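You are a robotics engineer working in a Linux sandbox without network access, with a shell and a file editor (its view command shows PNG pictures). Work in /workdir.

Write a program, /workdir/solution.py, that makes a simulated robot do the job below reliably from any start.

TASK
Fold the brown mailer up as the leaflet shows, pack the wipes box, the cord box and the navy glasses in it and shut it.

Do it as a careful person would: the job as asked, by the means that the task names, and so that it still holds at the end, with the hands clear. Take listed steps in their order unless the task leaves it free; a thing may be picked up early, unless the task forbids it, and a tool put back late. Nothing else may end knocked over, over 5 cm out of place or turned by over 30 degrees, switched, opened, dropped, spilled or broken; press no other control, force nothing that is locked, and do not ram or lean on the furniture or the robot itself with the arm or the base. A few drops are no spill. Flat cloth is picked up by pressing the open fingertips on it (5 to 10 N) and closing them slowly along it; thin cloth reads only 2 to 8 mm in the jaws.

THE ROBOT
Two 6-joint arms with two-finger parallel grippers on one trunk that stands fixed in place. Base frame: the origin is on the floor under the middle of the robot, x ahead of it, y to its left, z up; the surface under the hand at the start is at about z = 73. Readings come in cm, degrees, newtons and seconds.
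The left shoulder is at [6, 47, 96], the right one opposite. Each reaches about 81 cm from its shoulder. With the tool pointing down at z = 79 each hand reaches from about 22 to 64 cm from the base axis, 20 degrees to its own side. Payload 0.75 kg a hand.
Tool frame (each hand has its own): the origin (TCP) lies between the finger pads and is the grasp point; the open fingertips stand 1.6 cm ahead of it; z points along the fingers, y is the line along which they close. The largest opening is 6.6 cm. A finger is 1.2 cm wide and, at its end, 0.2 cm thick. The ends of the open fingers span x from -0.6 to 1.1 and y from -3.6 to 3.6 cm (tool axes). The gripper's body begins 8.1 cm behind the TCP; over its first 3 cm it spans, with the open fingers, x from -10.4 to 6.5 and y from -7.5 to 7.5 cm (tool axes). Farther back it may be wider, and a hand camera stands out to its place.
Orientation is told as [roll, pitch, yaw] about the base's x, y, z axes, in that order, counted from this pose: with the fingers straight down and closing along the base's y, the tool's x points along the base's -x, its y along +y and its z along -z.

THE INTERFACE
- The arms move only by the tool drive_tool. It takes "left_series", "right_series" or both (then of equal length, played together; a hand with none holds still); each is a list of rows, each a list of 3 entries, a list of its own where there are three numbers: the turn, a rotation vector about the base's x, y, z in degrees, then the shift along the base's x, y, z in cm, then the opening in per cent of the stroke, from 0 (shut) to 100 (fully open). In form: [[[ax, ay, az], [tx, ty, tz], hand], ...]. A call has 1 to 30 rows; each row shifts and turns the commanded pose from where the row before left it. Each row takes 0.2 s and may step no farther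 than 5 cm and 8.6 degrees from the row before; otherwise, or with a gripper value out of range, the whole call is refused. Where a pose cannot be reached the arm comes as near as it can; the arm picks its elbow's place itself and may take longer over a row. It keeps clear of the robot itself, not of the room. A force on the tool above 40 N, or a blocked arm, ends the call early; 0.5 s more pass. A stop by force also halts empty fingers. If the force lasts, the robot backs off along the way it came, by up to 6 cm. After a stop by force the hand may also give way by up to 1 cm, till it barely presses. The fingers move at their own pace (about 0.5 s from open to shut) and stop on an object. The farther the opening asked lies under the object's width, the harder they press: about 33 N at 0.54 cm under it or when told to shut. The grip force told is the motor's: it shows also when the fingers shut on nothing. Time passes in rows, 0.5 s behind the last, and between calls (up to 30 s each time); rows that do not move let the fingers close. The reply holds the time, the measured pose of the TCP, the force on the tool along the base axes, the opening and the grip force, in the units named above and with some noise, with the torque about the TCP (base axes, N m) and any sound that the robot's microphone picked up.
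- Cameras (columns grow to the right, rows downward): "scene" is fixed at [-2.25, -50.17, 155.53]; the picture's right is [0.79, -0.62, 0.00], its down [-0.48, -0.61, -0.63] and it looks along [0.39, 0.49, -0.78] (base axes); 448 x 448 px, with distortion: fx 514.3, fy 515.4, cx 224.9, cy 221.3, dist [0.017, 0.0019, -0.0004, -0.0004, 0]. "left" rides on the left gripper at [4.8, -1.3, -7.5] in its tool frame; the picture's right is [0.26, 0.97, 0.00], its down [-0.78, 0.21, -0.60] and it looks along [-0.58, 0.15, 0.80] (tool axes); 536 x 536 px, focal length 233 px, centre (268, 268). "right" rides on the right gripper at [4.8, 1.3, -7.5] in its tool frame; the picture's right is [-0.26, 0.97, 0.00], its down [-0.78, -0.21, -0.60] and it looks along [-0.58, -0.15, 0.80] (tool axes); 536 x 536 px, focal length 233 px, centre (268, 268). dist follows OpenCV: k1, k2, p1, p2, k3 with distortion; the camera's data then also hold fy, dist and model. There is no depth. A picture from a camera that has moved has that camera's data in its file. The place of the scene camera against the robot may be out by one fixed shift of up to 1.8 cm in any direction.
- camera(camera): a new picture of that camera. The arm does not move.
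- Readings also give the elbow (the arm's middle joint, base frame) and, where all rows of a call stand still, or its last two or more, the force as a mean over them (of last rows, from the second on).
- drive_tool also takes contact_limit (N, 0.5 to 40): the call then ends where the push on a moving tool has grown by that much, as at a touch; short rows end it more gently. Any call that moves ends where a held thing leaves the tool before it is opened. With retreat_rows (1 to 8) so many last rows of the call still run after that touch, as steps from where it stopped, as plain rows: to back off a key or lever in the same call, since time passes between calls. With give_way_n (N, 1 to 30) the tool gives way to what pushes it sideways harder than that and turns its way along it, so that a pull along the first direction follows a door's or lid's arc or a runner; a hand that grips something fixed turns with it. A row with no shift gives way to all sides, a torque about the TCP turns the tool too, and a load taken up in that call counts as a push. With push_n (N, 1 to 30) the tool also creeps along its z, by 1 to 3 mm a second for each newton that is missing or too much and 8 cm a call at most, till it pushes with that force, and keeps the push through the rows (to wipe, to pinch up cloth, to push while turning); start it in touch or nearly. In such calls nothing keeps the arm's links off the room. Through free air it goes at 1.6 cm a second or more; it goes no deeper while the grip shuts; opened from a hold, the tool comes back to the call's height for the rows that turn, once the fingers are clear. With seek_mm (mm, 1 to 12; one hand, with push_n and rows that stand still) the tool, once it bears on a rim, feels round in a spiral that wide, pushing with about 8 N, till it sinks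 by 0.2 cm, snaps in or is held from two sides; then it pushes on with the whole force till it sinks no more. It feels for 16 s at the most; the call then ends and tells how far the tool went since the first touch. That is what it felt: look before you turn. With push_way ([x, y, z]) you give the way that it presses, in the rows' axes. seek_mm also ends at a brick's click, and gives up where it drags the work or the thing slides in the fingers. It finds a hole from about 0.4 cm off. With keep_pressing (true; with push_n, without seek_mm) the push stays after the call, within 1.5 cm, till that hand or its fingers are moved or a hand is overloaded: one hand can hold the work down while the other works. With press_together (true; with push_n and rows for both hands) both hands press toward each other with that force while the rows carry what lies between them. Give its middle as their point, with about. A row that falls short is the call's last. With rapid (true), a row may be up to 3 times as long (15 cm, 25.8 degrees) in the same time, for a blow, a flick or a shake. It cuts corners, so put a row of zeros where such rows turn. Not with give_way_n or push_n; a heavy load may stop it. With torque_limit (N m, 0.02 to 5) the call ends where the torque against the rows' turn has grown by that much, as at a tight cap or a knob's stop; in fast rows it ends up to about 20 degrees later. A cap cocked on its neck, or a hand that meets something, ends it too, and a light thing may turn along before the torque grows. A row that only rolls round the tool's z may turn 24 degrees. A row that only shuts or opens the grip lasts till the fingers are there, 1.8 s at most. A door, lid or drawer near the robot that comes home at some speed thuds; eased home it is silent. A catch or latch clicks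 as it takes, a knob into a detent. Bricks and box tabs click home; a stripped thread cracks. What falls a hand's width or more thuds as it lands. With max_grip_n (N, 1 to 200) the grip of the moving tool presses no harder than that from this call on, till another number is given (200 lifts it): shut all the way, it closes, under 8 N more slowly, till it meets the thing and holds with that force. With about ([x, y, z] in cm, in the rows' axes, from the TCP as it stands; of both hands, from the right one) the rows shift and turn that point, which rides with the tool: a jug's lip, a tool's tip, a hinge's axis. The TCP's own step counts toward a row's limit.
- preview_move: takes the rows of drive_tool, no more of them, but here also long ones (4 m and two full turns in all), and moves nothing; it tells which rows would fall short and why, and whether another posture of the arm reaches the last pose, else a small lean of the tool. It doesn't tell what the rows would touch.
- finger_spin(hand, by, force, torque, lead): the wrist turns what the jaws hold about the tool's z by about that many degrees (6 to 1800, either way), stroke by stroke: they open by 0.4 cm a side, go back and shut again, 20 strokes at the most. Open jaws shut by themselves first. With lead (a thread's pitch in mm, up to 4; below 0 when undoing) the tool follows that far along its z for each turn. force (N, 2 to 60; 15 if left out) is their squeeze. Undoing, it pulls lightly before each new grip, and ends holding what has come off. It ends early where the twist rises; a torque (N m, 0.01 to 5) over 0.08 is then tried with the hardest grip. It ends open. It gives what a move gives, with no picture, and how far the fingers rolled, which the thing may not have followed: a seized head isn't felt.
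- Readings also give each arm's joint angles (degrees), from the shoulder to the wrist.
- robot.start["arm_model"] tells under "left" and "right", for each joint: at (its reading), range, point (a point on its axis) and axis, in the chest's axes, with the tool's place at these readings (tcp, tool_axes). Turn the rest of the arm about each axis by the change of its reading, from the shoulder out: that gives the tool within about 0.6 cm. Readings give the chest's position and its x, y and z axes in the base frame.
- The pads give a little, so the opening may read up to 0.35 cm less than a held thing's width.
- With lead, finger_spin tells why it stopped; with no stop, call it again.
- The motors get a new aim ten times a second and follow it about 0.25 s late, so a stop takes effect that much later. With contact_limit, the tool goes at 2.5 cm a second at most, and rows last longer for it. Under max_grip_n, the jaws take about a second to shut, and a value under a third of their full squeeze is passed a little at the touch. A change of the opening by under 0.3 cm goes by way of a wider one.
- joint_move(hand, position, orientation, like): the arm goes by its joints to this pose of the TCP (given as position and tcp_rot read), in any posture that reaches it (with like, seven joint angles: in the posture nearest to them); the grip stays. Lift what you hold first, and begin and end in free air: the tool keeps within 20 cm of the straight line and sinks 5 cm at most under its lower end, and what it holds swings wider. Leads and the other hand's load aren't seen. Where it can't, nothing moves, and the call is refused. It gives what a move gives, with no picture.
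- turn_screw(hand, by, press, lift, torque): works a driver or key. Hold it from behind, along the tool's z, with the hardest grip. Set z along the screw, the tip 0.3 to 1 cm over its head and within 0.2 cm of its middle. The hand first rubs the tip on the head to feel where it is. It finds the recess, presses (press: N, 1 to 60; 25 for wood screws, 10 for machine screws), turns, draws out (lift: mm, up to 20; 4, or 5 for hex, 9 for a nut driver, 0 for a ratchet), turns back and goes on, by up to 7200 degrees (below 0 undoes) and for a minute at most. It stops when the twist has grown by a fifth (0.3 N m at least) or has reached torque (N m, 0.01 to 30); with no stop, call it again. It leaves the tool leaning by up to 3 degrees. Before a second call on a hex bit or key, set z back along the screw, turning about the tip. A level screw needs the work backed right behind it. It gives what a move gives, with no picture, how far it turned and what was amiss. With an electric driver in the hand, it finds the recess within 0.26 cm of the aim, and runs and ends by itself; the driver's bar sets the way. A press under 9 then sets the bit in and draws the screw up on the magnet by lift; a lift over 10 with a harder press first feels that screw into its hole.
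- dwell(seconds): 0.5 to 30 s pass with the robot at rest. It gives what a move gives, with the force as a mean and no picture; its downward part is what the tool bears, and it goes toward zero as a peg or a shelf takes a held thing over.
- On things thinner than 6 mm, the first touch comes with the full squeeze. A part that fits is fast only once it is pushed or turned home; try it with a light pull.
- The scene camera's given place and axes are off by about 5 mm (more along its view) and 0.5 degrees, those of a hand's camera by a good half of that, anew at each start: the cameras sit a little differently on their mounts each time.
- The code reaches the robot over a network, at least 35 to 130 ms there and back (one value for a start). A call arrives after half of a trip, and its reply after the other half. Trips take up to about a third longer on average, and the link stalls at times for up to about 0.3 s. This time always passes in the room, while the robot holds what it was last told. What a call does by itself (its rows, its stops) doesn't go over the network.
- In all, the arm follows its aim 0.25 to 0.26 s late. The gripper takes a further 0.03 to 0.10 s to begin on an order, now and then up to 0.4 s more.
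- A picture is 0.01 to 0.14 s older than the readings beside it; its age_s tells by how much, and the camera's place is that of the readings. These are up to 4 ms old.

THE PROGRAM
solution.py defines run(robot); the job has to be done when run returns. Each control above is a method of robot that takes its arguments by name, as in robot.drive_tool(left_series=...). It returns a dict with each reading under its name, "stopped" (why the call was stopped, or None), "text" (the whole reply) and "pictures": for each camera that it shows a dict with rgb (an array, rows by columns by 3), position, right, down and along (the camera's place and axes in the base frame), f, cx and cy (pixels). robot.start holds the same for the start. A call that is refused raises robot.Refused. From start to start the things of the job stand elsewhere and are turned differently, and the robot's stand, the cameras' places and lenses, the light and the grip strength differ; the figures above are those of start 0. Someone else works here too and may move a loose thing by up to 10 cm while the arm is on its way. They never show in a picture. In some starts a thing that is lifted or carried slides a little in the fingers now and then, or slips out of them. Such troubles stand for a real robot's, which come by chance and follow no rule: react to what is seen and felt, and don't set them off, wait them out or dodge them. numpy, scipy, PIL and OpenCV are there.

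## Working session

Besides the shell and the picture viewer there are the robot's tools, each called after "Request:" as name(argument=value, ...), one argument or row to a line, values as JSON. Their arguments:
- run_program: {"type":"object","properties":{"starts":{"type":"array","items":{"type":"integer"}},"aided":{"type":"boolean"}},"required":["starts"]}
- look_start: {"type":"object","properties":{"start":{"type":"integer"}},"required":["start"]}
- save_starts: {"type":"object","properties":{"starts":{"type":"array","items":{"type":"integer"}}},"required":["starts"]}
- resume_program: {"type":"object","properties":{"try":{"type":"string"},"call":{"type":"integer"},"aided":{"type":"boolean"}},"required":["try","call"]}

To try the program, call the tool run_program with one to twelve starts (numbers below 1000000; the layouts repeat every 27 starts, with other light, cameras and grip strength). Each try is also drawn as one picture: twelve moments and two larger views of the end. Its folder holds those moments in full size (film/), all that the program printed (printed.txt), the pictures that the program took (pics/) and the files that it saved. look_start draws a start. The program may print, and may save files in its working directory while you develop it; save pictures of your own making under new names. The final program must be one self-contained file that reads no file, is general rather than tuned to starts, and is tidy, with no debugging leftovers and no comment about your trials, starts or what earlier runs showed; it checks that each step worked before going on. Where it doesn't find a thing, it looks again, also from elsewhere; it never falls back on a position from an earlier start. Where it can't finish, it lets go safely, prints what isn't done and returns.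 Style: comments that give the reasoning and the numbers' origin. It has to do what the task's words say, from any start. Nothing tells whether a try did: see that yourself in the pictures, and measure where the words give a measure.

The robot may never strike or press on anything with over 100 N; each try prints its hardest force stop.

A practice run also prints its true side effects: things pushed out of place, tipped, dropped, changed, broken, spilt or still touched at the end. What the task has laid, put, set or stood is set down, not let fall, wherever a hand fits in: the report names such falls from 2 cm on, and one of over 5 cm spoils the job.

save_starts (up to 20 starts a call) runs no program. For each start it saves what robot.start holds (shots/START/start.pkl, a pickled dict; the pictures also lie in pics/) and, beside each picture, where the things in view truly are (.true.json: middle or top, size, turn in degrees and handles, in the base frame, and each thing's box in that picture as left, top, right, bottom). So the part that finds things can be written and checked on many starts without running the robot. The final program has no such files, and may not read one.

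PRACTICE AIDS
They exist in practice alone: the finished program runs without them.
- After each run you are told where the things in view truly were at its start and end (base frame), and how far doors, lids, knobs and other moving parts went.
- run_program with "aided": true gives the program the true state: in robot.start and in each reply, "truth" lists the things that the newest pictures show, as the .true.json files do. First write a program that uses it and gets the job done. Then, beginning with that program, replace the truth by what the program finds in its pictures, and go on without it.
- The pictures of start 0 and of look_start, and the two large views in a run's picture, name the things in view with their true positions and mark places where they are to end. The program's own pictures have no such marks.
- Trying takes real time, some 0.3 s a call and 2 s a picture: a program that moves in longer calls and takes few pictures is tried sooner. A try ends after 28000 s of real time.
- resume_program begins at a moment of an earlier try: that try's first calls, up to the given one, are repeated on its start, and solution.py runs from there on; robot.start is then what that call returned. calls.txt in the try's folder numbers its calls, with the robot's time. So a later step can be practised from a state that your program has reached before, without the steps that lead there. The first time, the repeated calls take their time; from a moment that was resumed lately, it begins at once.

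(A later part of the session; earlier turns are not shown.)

```bash
cd /workdir; cat src/a_core.py
```

```text
import itertools
import re
from collections import namedtuple
from functools import cache, cached_property

import cv2
import numpy as np
from scipy.linalg import block_diag
from scipy.optimize import least_squares
from scipy.spatial import KDTree
from scipy.spatial.transform import Rotation

# ---------------------------------------------------------------- geometry
# Lengths are in cm, angles in degrees and forces in newtons throughout.

X, Y, Z = np.eye(3)
LEFT, RIGHT = 1, -1
SIDES = (LEFT, RIGHT)
NAME = {LEFT: "left", RIGHT: "right"}


class Trouble(Exception):
    """A step could not be done; the text says which."""


def vec(*values):
    return np.array(values, float)


def unit(v):
    return np.asarray(v, float) / np.linalg.norm(v)


def sin(angle):
    return np.sin(np.radians(angle))


def cos(angle):
    return np.cos(np.radians(angle))


def atan2(y, x):
    return np.degrees(np.arctan2(y, x))


def wrap(angle, period=360.0):
    return (angle + period / 2) % period - period / 2


def rot_x(a):
    c, s = cos(a), sin(a)
    return np.array([[1, 0, 0], [0, c, -s], [0, s, c]])


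def rot_y(a):
    c, s = cos(a), sin(a)
    return np.array([[c, 0, s], [0, 1, 0], [-s, 0, c]])


def rot_z(a):
    c, s = cos(a), sin(a)
    return np.array([[c, -s, 0], [s, c, 0], [0, 0, 1]])


def turn(rotation_vector):
    return Rotation.from_rotvec(rotation_vector, degrees=True).as_matrix()


def turn_of(matrix):
    return Rotation.from_matrix(matrix).as_rotvec(degrees=True)


def tool_axes(along, x_hint):
    """The tool's axes with the fingers along a direction and x as near to a hint as can be."""
    z = unit(along)
    x = unit(x_hint - z * (x_hint @ z))
    return np.column_stack([x, np.cross(z, x), z])


# ---------------------------------------------------------------- the arms
# Link lengths and joint ranges are those of robot.start["arm_model"].

ELBOW = vec(5.955, 0, 30)
FOREARM, HAND = 30.0, 19.97
TIP = 1.6                       # the fingertips stand this far ahead of the TCP
STROKE = 6.6
FLANGE = np.array([[0, 0, 1.0], [0, 1, 0], [-1, 0, 0]])
JOINT_LOW, JOINT_HIGH = vec(-175, -104, 2, -175, -105, -175), vec(175, 70, 178, 175, 126, 175)
# The joints are springs with friction. Measured as command minus reading: degrees lost to
# friction, degrees of sag per N m of weight, and degrees given per N m from outside.
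FRICTION = vec(0.29, 0.62, 0.43, 0.04, 0.08, 0.24)
SAG = vec(0, -0.11, -0.24, -1.2, -0.6, -0.8)
GIVE = vec(0.6, 0.22, 0.25, 0.72, 0.72, 1.0)

# A hand's goal: the point between the fingertips, the tool's axes, the opening, the force to exert.
Pose = namedtuple("Pose", "tip axes gap push", defaults=(np.zeros(3),))


def shoulder(side):
    return vec(6, 47 * side, 96)


def chain(side, q):
    """TCP, tool axes, and a point and the axis of each joint, at the joint angles q."""
    waist = rot_z(q[0])
    upper = waist @ rot_y(q[1])
    fore = upper @ rot_y(q[2] - 90)
    rolled = fore @ rot_x(q[3])
    hand = rolled @ rot_y(q[4]) @ rot_x(q[5])
    root = shoulder(side)
    elbow = root + upper @ ELBOW
    wrist = elbow + fore[:, 0] * FOREARM
    points = np.array([root, root, elbow, wrist, wrist, wrist])
    axes = np.array([Z, waist[:, 1], waist[:, 1], fore[:, 0], rolled[:, 1], hand[:, 0]])
    return wrist + hand[:, 0] * HAND, hand @ FLANGE, points, axes


def solve_joints(side, tcp, axes, near=None):
    """The joint angles for a pose: with the wrist bent down, or the way that is nearer to `near`."""
    reach = tcp - axes[:, 2] * HAND - shoulder(side)
    upper, bend = np.linalg.norm(ELBOW), atan2(ELBOW[0], ELBOW[2])
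    span = min(np.linalg.norm(reach), upper + FOREARM - 1e-6)
    lift = np.degrees(np.arccos((upper ** 2 + span ** 2 - FOREARM ** 2) / (2 * upper * span)))
    inner = np.degrees(np.arccos((upper ** 2 + FOREARM ** 2 - span ** 2) / (2 * upper * FOREARM)))
    arm = vec(atan2(reach[1], reach[0]), atan2(np.hypot(*reach[:2]), reach[2]) - lift - bend,
              180 - inner + bend)
    w = (rot_z(arm[0]) @ rot_y(arm[1] + arm[2] - 90)).T @ axes @ FLANGE.T
    wrist = vec(atan2(w[1, 0], -w[2, 0]), atan2(np.hypot(w[1, 0], w[2, 0]), w[0, 0]),
                atan2(w[0, 1], w[0, 2]))
    flipped = wrap(wrist * vec(1, -1, 1) + vec(180, 0, 180))
    if near is not None and abs(flipped - near[3:]).sum() < abs(wrist - near[3:]).sum():
        wrist = flipped
    return np.r_[arm, wrist]


def hand_parts(side, pose):
    """The hand as convex pieces, each by its corners: fingers, rail, motor block, camera, wrist."""
    def block(x, y, z):
        return np.array(list(itertools.product(x, y, z)), float)

    half = pose.gap / 2
    # Distance behind the tip, half width and thickness of a finger, as the cameras show them.
    finger = np.vstack([block((-width, width), (half, half + thickness), (-back,))
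                        for back, width, thickness in ((0, 0.55, 0.2), (4, 1.7, 2.1), (6.6, 2.7, 2.85), (9.3, 2.8, 2.85))])
    parts = (finger, finger * (1, -1, 1), block((-3, 3), (-7.5, 7.5), (-9.5, -13.6)),
             block((-10.8, -3), (-2.1, 2.1), (-10.6, -16.1)),
             block((3, 6.6), vec(-0.9, 0.9) - 1.3 * side, (-8.7, -11.1)), block((-3.2, 3), (-3, 3), (-13.6, -23.6)))
    return [part @ pose.axes.T + pose.tip for part in parts]


def skin(parts):
    """Points on convex pieces, about a centimetre and a half apart."""
    share = np.linspace(0, 1, 9)[:, None, None, None]
    points = np.vstack(parts + [(part[:, None] * share + part * (1 - share)).reshape(-1, 3) for part in parts])
    return points[np.unique(np.round(points / 1.6), axis=0, return_index=True)[1]]


@cache
def hand_skin(side, gap):
    return skin(hand_parts(side, Pose(np.zeros(3), np.eye(3), gap)))


def hand_points(side, pose):
    return hand_skin(side, round(pose.gap)) @ pose.axes.T + pose.tip


def backed(pose, distance):
    """The pose drawn back along the fingers, with no force."""
    return pose._replace(tip=pose.tip - pose.axes[:, 2] * distance, push=np.zeros(3))


def shifted(pose, shift):
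    return pose._replace(tip=pose.tip + shift, push=np.zeros(3))


def end_of(path):
    return path if isinstance(path, Pose) else path[-1]


class Arm:
    """Turns true poses into the commands that bring a soft, slightly miscounted arm there."""

    def __init__(self, side, reading):
        self.side, self.name = side, NAME[side]
        self.miscount = np.zeros(6)     # true joint angles minus read ones
        self.askew = np.zeros(6)        # turn and shift of the camera on its mount
        self.grey = np.full(3, 140.0)   # the bare table's colour to that camera
        self.drag = np.zeros(6)         # which way each joint last moved, from -1 to 1
        self.read(reading)
        self.goal = self.pose()
        self.resume()

    def read(self, reading):
        angles = np.delete(reading[self.name + "_joint angles"], 2).astype(float)
        angles[[0, 3, 5]] *= -self.side
        self.read_tcp = vec(*reading[self.name + "_position"])
        self.read_axes = Rotation.from_euler(
            "xyz", reading[self.name + "_tcp_rot"], degrees=True).as_matrix() @ np.diag([-1, 1, -1])
        self.joints = solve_joints(self.side, self.read_tcp, self.read_axes, angles)
        self.opening = reading[self.name + "_opening"]
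        self.force = vec(*reading.get(self.name + "_mean force", reading[self.name + "_wrist_force"]))

    def pose(self):
        """Where the hand truly is."""
        tcp, axes = chain(self.side, self.joints + self.miscount)[:2]
        return Pose(tcp + axes[:, 2] * TIP, axes, self.opening)

    def miss(self, pose):
        return np.linalg.norm(self.pose().tip - pose.tip)

    def is_free(self):
        """In free air a hand reads under 5 N, unless friction shows in that; 7 N push it off by 0.5 cm or more."""
        return np.linalg.norm(self.force) < 7 or self.miss(self.goal) < 0.4

    def resume(self, push=np.zeros(3)):
        """Plan on from where the hand is, exerting that force."""
        self.goal = self.pose()._replace(gap=self.goal.gap, push=push)
        self.planned = self.joints
        self.command = self.command_for(self.joints, push)

    def joints_for(self, pose, near=None):
        tcp = pose.tip - pose.axes[:, 2] * TIP
        return solve_joints(self.side, tcp, pose.axes, near) - self.miscount

    def slack(self, pose):
        """How many degrees the joints keep from their ends, and the wrist from its dead point."""
        q = self.joints_for(pose)
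        return min((q - JOINT_LOW).min(), (JOINT_HIGH - q).min(), q[2] - 14, q[4] - 14)

    def command_for(self, q, push):
        tcp, axes, points, pivots = chain(self.side, q)
        # Weight (N), centre and last carrying joint of the upper arm, the forearm and the hand.
        links = ((7.7, points[1] + 0.75 * (points[2] - points[1]), 1),
                 (7.3, points[2] + pivots[3] * 18.8, 2), (7.0, points[3] + axes @ vec(-2.2, 0, 9.8), 5))
        weight = sum((np.cross(centre - points, -load * Z) * pivots).sum(1) * (np.arange(6) <= last)
                     for load, centre, last in links) / 100
        outside = (np.cross(tcp + axes[:, 2] * TIP - points, push) * pivots).sum(1) / 100
        return chain(self.side, q + SAG * weight + FRICTION * self.drag + GIVE * outside)[:2]

    def step(self, pose):
        """The turn and shift of the command that take the hand on to a pose close by."""
        q = self.joints_for(pose, self.planned)
        self.drag = np.clip(self.drag + (q - self.planned) / 0.06, -1, 1)
        before, self.command = self.command, self.command_for(q, pose.push)
        self.planned, self.goal = q, pose
        return turn_of(self.command[1] @ before[1].T), self.command[0] - before[0]

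    def between(self, a, b, share):
        """A pose on the straight way from a to b.

        Wide turns follow the joints, which keeps the wrist clear of its dead point.
        """
        spin = turn_of(b.axes @ a.axes.T)
        axes = turn(spin * share) @ a.axes
        if self.swing(a, b) > 30:
            first, last = self.joints_for(a), self.joints_for(b)
            axes = chain(self.side, first + (last - first) * share + self.miscount)[1]
        return Pose(a.tip + (b.tip - a.tip) * share, axes, a.gap + (b.gap - a.gap) * share,
                    a.push + (b.push - a.push) * share)

    def swing(self, a, b):
        """How far the joint that turns most has to turn from a to b."""
        return abs(self.joints_for(b) - self.joints_for(a)).max()


class Rig:
    """Both arms, moved together along lists of poses."""

    def __init__(self, robot):
        self.robot = robot
        self.arms = {side: Arm(side, robot.start) for side in SIDES}
        self.clicks = 0
        self.loads = {}     # for a hand that carries a thing, points on that thing in the hand's axes

    def move(self, paths, pace=3.0, turn_pace=7.0, rest=0, free=False, **options):
        """Follow paths {side: poses} in step, at `pace` cm a row. False if the robot stopped short.

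        With free, the hands end in free air, and their readings correct the planning.
        """
        paths = {side: [self.arms[side].goal, *([path] if isinstance(path, Pose) else path)]
                 for side, path in paths.items()}
        stages = []
        for index in range(1, max(map(len, paths.values()))):
            legs = {side: (path + path[-1:] * index)[index - 1:index + 1] for side, path in paths.items()}
            count = int(max(max(np.linalg.norm(b.tip - a.tip) / pace, np.linalg.norm(b.push - a.push) / 8,
                                self.arms[side].swing(a, b) / turn_pace)
                            for side, (a, b) in legs.items())) + 1
            stages += [{side: self.arms[side].between(a, b, k / count) for side, (a, b) in legs.items()}
                       for k in range(1, count + 1)]
        stages += stages[-1:] * rest
        while stages:
            stages = self.play(stages, options)
        if stages is None:
            return False
        if free:
            loose = [side for side in paths if self.arms[side].is_free()]
            for side in loose:
                self.arms[side].resume()
            return len(loose) == len(paths)
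        return True

    def play(self, stages, options):
        """Send as many stages as fit in one call. Gives those that remain, None if the way is barred."""
        rows, owners = {side: [] for side in stages[0]}, []
        for number, stage in enumerate(stages, 1):
            steps = {side: self.arms[side].step(pose) for side, pose in stage.items()}
            # A row may hold 8.6 degrees and 5 cm at the most, and a call 30 rows.
            parts = int(max(max(np.linalg.norm(spin) / 8.4, np.linalg.norm(shift) / 4.8)
                            for spin, shift in steps.values())) + 1
            for side, (spin, shift) in steps.items():
                opening = float(np.clip(stage[side].gap / STROKE * 100, 0, 100))
                rows[side] += [[(spin / parts).tolist(), (shift / parts).tolist(), opening]] * parts
            owners += [number] * parts
            if len(owners) > 26:
                break
        reply = self.robot.drive_tool(**{NAME[side] + "_series": rows[side] for side in rows}, **options)
        self.clicks += reply["text"].count("click")
        still = {side: (arm.read_tcp, arm.read_axes) for side, arm in self.arms.items()
                 if all(np.linalg.norm(row[1]) < 0.01 for row in rows.get(side, ()))}
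        for arm in self.arms.values():
            arm.read(reply)
        # A stop resets the commands of both hands, a pose out of reach that of the one.
        goals = {side: arm.goal for side, arm in self.arms.items()}
        reset = [arm for arm in self.arms.values()
                 if reply["stopped"] or arm.name + " hand out of reach" in reply["text"]]
        for arm in reset:
            arm.resume(-arm.force)
            arm.command = still.get(arm.side, arm.command)
        # Card that gives way between the fingers is taken for a lost load: both hands then go on.
        slid = re.search(r"stopped in row (\d+).*held thing left", reply["text"])
        if slid and self.loads:
            self.loads.clear()
        elif slid:
            number = owners[min(int(slid[1]), len(owners)) - 1]
            return [{**goals, **stage} for stage in stages[min(number, len(stages) - 1):]]
        return None if reset else stages[owners[-1]:]

    def place(self, paths, within=0.1, **options):
        """Move through free air, and correct until the readings agree with the last poses."""
        ends = {side: end_of(path) for side, path in paths.items()}
        for _ in range(3):
            if not self.move(paths, free=True, **options):
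                return False
            paths = {side: end for side, end in ends.items() if self.arms[side].miss(end) > within}
            if not paths:
                break
        return all(self.arms[side].miss(end) < 1.2 for side, end in paths.items())
```

```bash
cd /workdir; cat dev/calls.py; for r in "85_71 571 582" "85_79 531 536" "85_73 534 539" "85_70 552 556"; do python3 dev/calls.py $r | cut -c1-200; echo; done
```

```text
# calls.py RUN a b : per call truth + hand state
exec(open('/workdir/dev/v0.py').read())
R=Run(sys.argv[1]); a,b=int(sys.argv[2]),int(sys.argv[3]); t=None; old=None
for r in R.L:
    T={q['name']:q for q in r.get('truth') or []}
    if 'brown mailer' in T or t: t=true_mailer(T,t)
    if a<=r['n']<=b and r['kind']!='camera':
        o=f"{r['n']} t{r['time_s']:.0f}"
        f0,f1=R.frame; c=rot_z(f1[2]-f0[2])@(t.centre-vec(*f0[:2],73))+vec(*f1[:2],73); m=Mailer(*c[:2],t.yaw+f1[2]-f0[2],t.angles)
        for k in SIDES:
            arm=Arm(k,r); arm.miscount=R.A[k]['miscount']; p=arm.pose()
            o+=f" {arm.name[0]}{((p.tip-m.centre)@m.axes).round(1)} F{(arm.force@m.axes).round().astype(int)}"
        print(' '.join((o+' '+show(m,old)+f" tilt{T.get('brown mailer',{}).get('tilt')}").split()).replace('[ ','[')); old=m
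572 t1195 l[-2. 9.6 7.9] F[0 0 2] r[0. -18.7 20.7] F[2 2 -1] M(39.9,3.8,-1.7) f=89 b=91 l=22 t=56 beL=90 feL=89 oL=90 tL=94 iL=86 wL=96 beR=90 feR=89 oR=90 tR=93 iR=86 wR=103 tilt0
573 t1195 l[-1.9 9.3 8.2] F[0 1 -1] r[0. -18.7 20.7] F[2 0 -1] M(39.9,3.8,-1.7) tilt0
574 t1197 l[-1.8 8.8 7.3] F[-1 -1 17] r[-0. -18.7 20.7] F[1 0 -1] M(39.9,3.8,-1.7) tilt2
577 t1204 l[-1.9 8.7 7.3] F[0 -2 16] r[0.8 -0.9 17.2] F[-2 -3 0] M(39.9,3.9,-2.0) tilt0
578 t1209 l[-1.8 8.7 7.3] F[-1 -1 15] r[-0.9 -0.9 9.5] F[-5 -4 3] M(39.9,3.9,-1.7) l=51 t=115 wL=102 tilt0
579 t1214 l[-1.7 8.6 7.3] F[1 -1 16] r[-2.2 -0.9 8.5] F[-3 -3 8] M(40.2,4.1,0.2) l=64 wL=116 tilt0
580 t1216 l[-1.7 8.6 7.3] F[1 -1 16] r[-2.8 -1. 8.9] F[0 -3 12] M(40.2,4.1,0.2) f=86 l=70 t=102 wL=138 tilt0
581 t1218 l[-0.4 12.3 9.6] F[1 0 -1] r[-2.9 -1.5 8.4] F[0 3 6] M(38.8,5.3,-0.9) l=76 t=99 tilt0
582 t1220 l[-0.4 12.8 9.6] F[1 -1 -2] r[-2.8 -1.5 7.4] F[-2 -2 15] M(38.7,4.8,-0.9) l=92 t=88 wR=98 tilt0

532 t1124 l[-1.9 9.4 8.3] F[-3 1 1] r[0.4 -20.6 20.6] F[2 1 0] M(40.4,3.8,-2.8) f=87 b=91 l=24 t=57 beL=90 feL=89 oL=90 tL=94 iL=85 wL=98 beR=90 feR=89 oR=90 tR=94 iR=85 wR=103 tilt0
533 t1125 l[-1.7 9.2 8.2] F[-2 1 0] r[0.4 -20.6 20.6] F[2 1 0] M(40.4,3.8,-2.8) tilt0
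534 t1127 l[-1.5 8.8 7.4] F[0 0 17] r[0.4 -20.6 20.6] F[1 1 -1] M(40.4,3.8,-2.8) tilt0

535 t1138 l[-1.8 9. 8.1] F[-1 0 0] r[0.2 -19.8 20.6] F[2 0 0] M(39.2,2.4,-0.3) f=87 b=91 l=22 t=58 beL=90 feL=89 oL=90 tL=94 iL=85 wL=97 beR=90 feR=89 oR=90 tR=93 iR=87 wR=103 tilt0
536 t1139 l[-1.8 9.1 8.1] F[0 -1 -2] r[0.2 -19.8 20.6] F[2 0 0] M(39.2,2.4,-0.3) tilt0
537 t1140 l[-1.8 9.2 8.4] F[2 0 -1] r[0.2 -19.8 20.6] F[2 1 -1] M(39.2,2.4,-0.3) tilt0
538 t1141 l[-1.5 9.4 7.4] F[-1 2 18] r[0. -19.7 20.7] F[2 0 -1] M(39.2,2.4,0.0) tilt0

553 t1146 l[-1.9 9.5 8.1] F[-1 1 1] r[-0.4 -18.6 20.8] F[2 0 -1] M(39.7,2.6,-0.0) f=87 b=91 l=24 t=56 beL=90 feL=89 oL=90 tL=94 iL=85 wL=97 beR=90 feR=89 oR=90 tR=94 iR=85 wR=103 tilt0
554 t1146 l[-1.7 9.3 8.2] F[-2 1 1] r[-0.4 -18.6 20.8] F[1 2 0] M(39.7,2.6,-0.0) tilt0
555 t1148 l[-1.7 9.1 7.5] F[0 0 17] r[-0.4 -18.6 20.8] F[1 0 0] M(39.7,2.6,-0.0) tilt0
```

```bash
cd /workdir; for s in 72 74 75 77 78 80 91 94; do n=$(grep 'held: l' runs/085_start$s/rep.txt | tail -1 | cut -d' ' -f1); python3 dev/calls.py 85_$s $((n-2)) $n | cut -c1-42 | tr '\n' '|'; python3 dev/calls.py 85_$s $((n+5)) $((n+6)) | cut -c1-42 | tr '\n' '|'; echo; done
```

```text
529 t1103 l[-1.5 9.4 8.2] F[-1 1 1] r[0. -|530 t1103 l[-1.8 9.2 8.3] F[2 0 -1] r[0. -|531 t1105 l[-1.5 9.1 7.4] F[-1 -1 17] r[0.|536 t1116 l[-1.4 9.1 7.4] F[-1 -2 17] r[-1|537 t1121 l[-1.4 9.1 7.4] F[0 1 3] r[-2.2 |
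565 t1180 l[-1.7 9.3 8.1] F[-1 0 -1] r[-0.|566 t1181 l[-1.9 9.3 8.2] F[1 -1 -1] r[-0.|567 t1183 l[-1.8 9.6 7.3] F[-1 0 16] r[-0.|572 t1197 l[-1.6 9.7 7.2] F[-1 2 15] r[-2.|573 t1200 l[-1.5 9.7 7.2] F[-1 1 14] r[-3.|
535 t1131 l[-1.9 9.6 8. ] F[-1 1 2] r[-0.5|536 t1132 l[-1.6 9.3 8.2] F[-1 0 2] r[-0.5|537 t1133 l[-1.8 9.4 7.3] F[-2 1 17] r[-0.|542 t1139 l[-1.7 9.4 7.3] F[-2 1 17] r[0.8|543 t1144 l[-1.7 9.3 7.3] F[-1 1 17] r[-0.|
593 t1279 l[-1.6 9.2 8.3] F[-1 0 -1] r[0.3|594 t1280 l[-1.8 9.2 8.4] F[1 -1 0] r[0.3 |595 t1282 l[-1.8 9.5 7.3] F[-1 0 18] r[0.3|600 t1296 l[-1.7 9.6 7.3] F[0 1 17] r[-2. |601 t1299 l[-1.7 9.6 7.3] F[-1 0 17] r[-3.|
592 t1211 l[-2. 9.6 8. ] F[-1 0 2] r[0. -1|593 t1212 l[-1.8 9.2 8.2] F[-2 1 0] r[0. -|594 t1214 l[-1.7 9.3 7.3] F[0 0 16] r[0. -|599 t1227 l[-1.7 9.1 7.3] F[-1 1 16] r[-2.|600 t1231 l[-1.6 9.2 7.3] F[0 -1 16] r[-4.|
553 t1191 l[-1.9 9.5 8.1] F[-1 1 1] r[0.2 |554 t1192 l[-1.8 9.2 8.2] F[-1 1 1] r[0.2 |555 t1194 l[-1.8 9.3 7.3] F[0 2 16] r[0.2 |560 t1207 l[-1.8 9.3 7.3] F[-1 1 16] r[-1.|561 t1212 l[-1.7 9.3 7.3] F[-1 2 16] r[-2.|
603 t1226 l[-1.6 9.4 8.2] F[-1 0 -1] r[-0.|604 t1227 l[-1.8 9.4 8.2] F[2 0 -2] r[-0.7|605 t1229 l[-1.8 9.5 7.3] F[-1 1 15] r[-0.|610 t1239 l[-1.7 9.5 7.3] F[0 1 15] r[-0.9|611 t1243 l[-1.8 9.5 7.3] F[-1 0 15] r[-2.|
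558 t1199 l[-1.6 9.2 8.1] F[-1 2 0] r[-0.4|559 t1200 l[-1.8 9.2 8.1] F[2 -1 -1] r[-0.|560 t1201 l[-1.7 9. 7.5] F[0 0 14] r[-0.4 |565 t1210 l[-1.7 8.9 7.4] F[0 -1 15] r[0.5|566 t1215 l[-1.7 8.9 7.4] F[0 -2 15] r[-0.|
```

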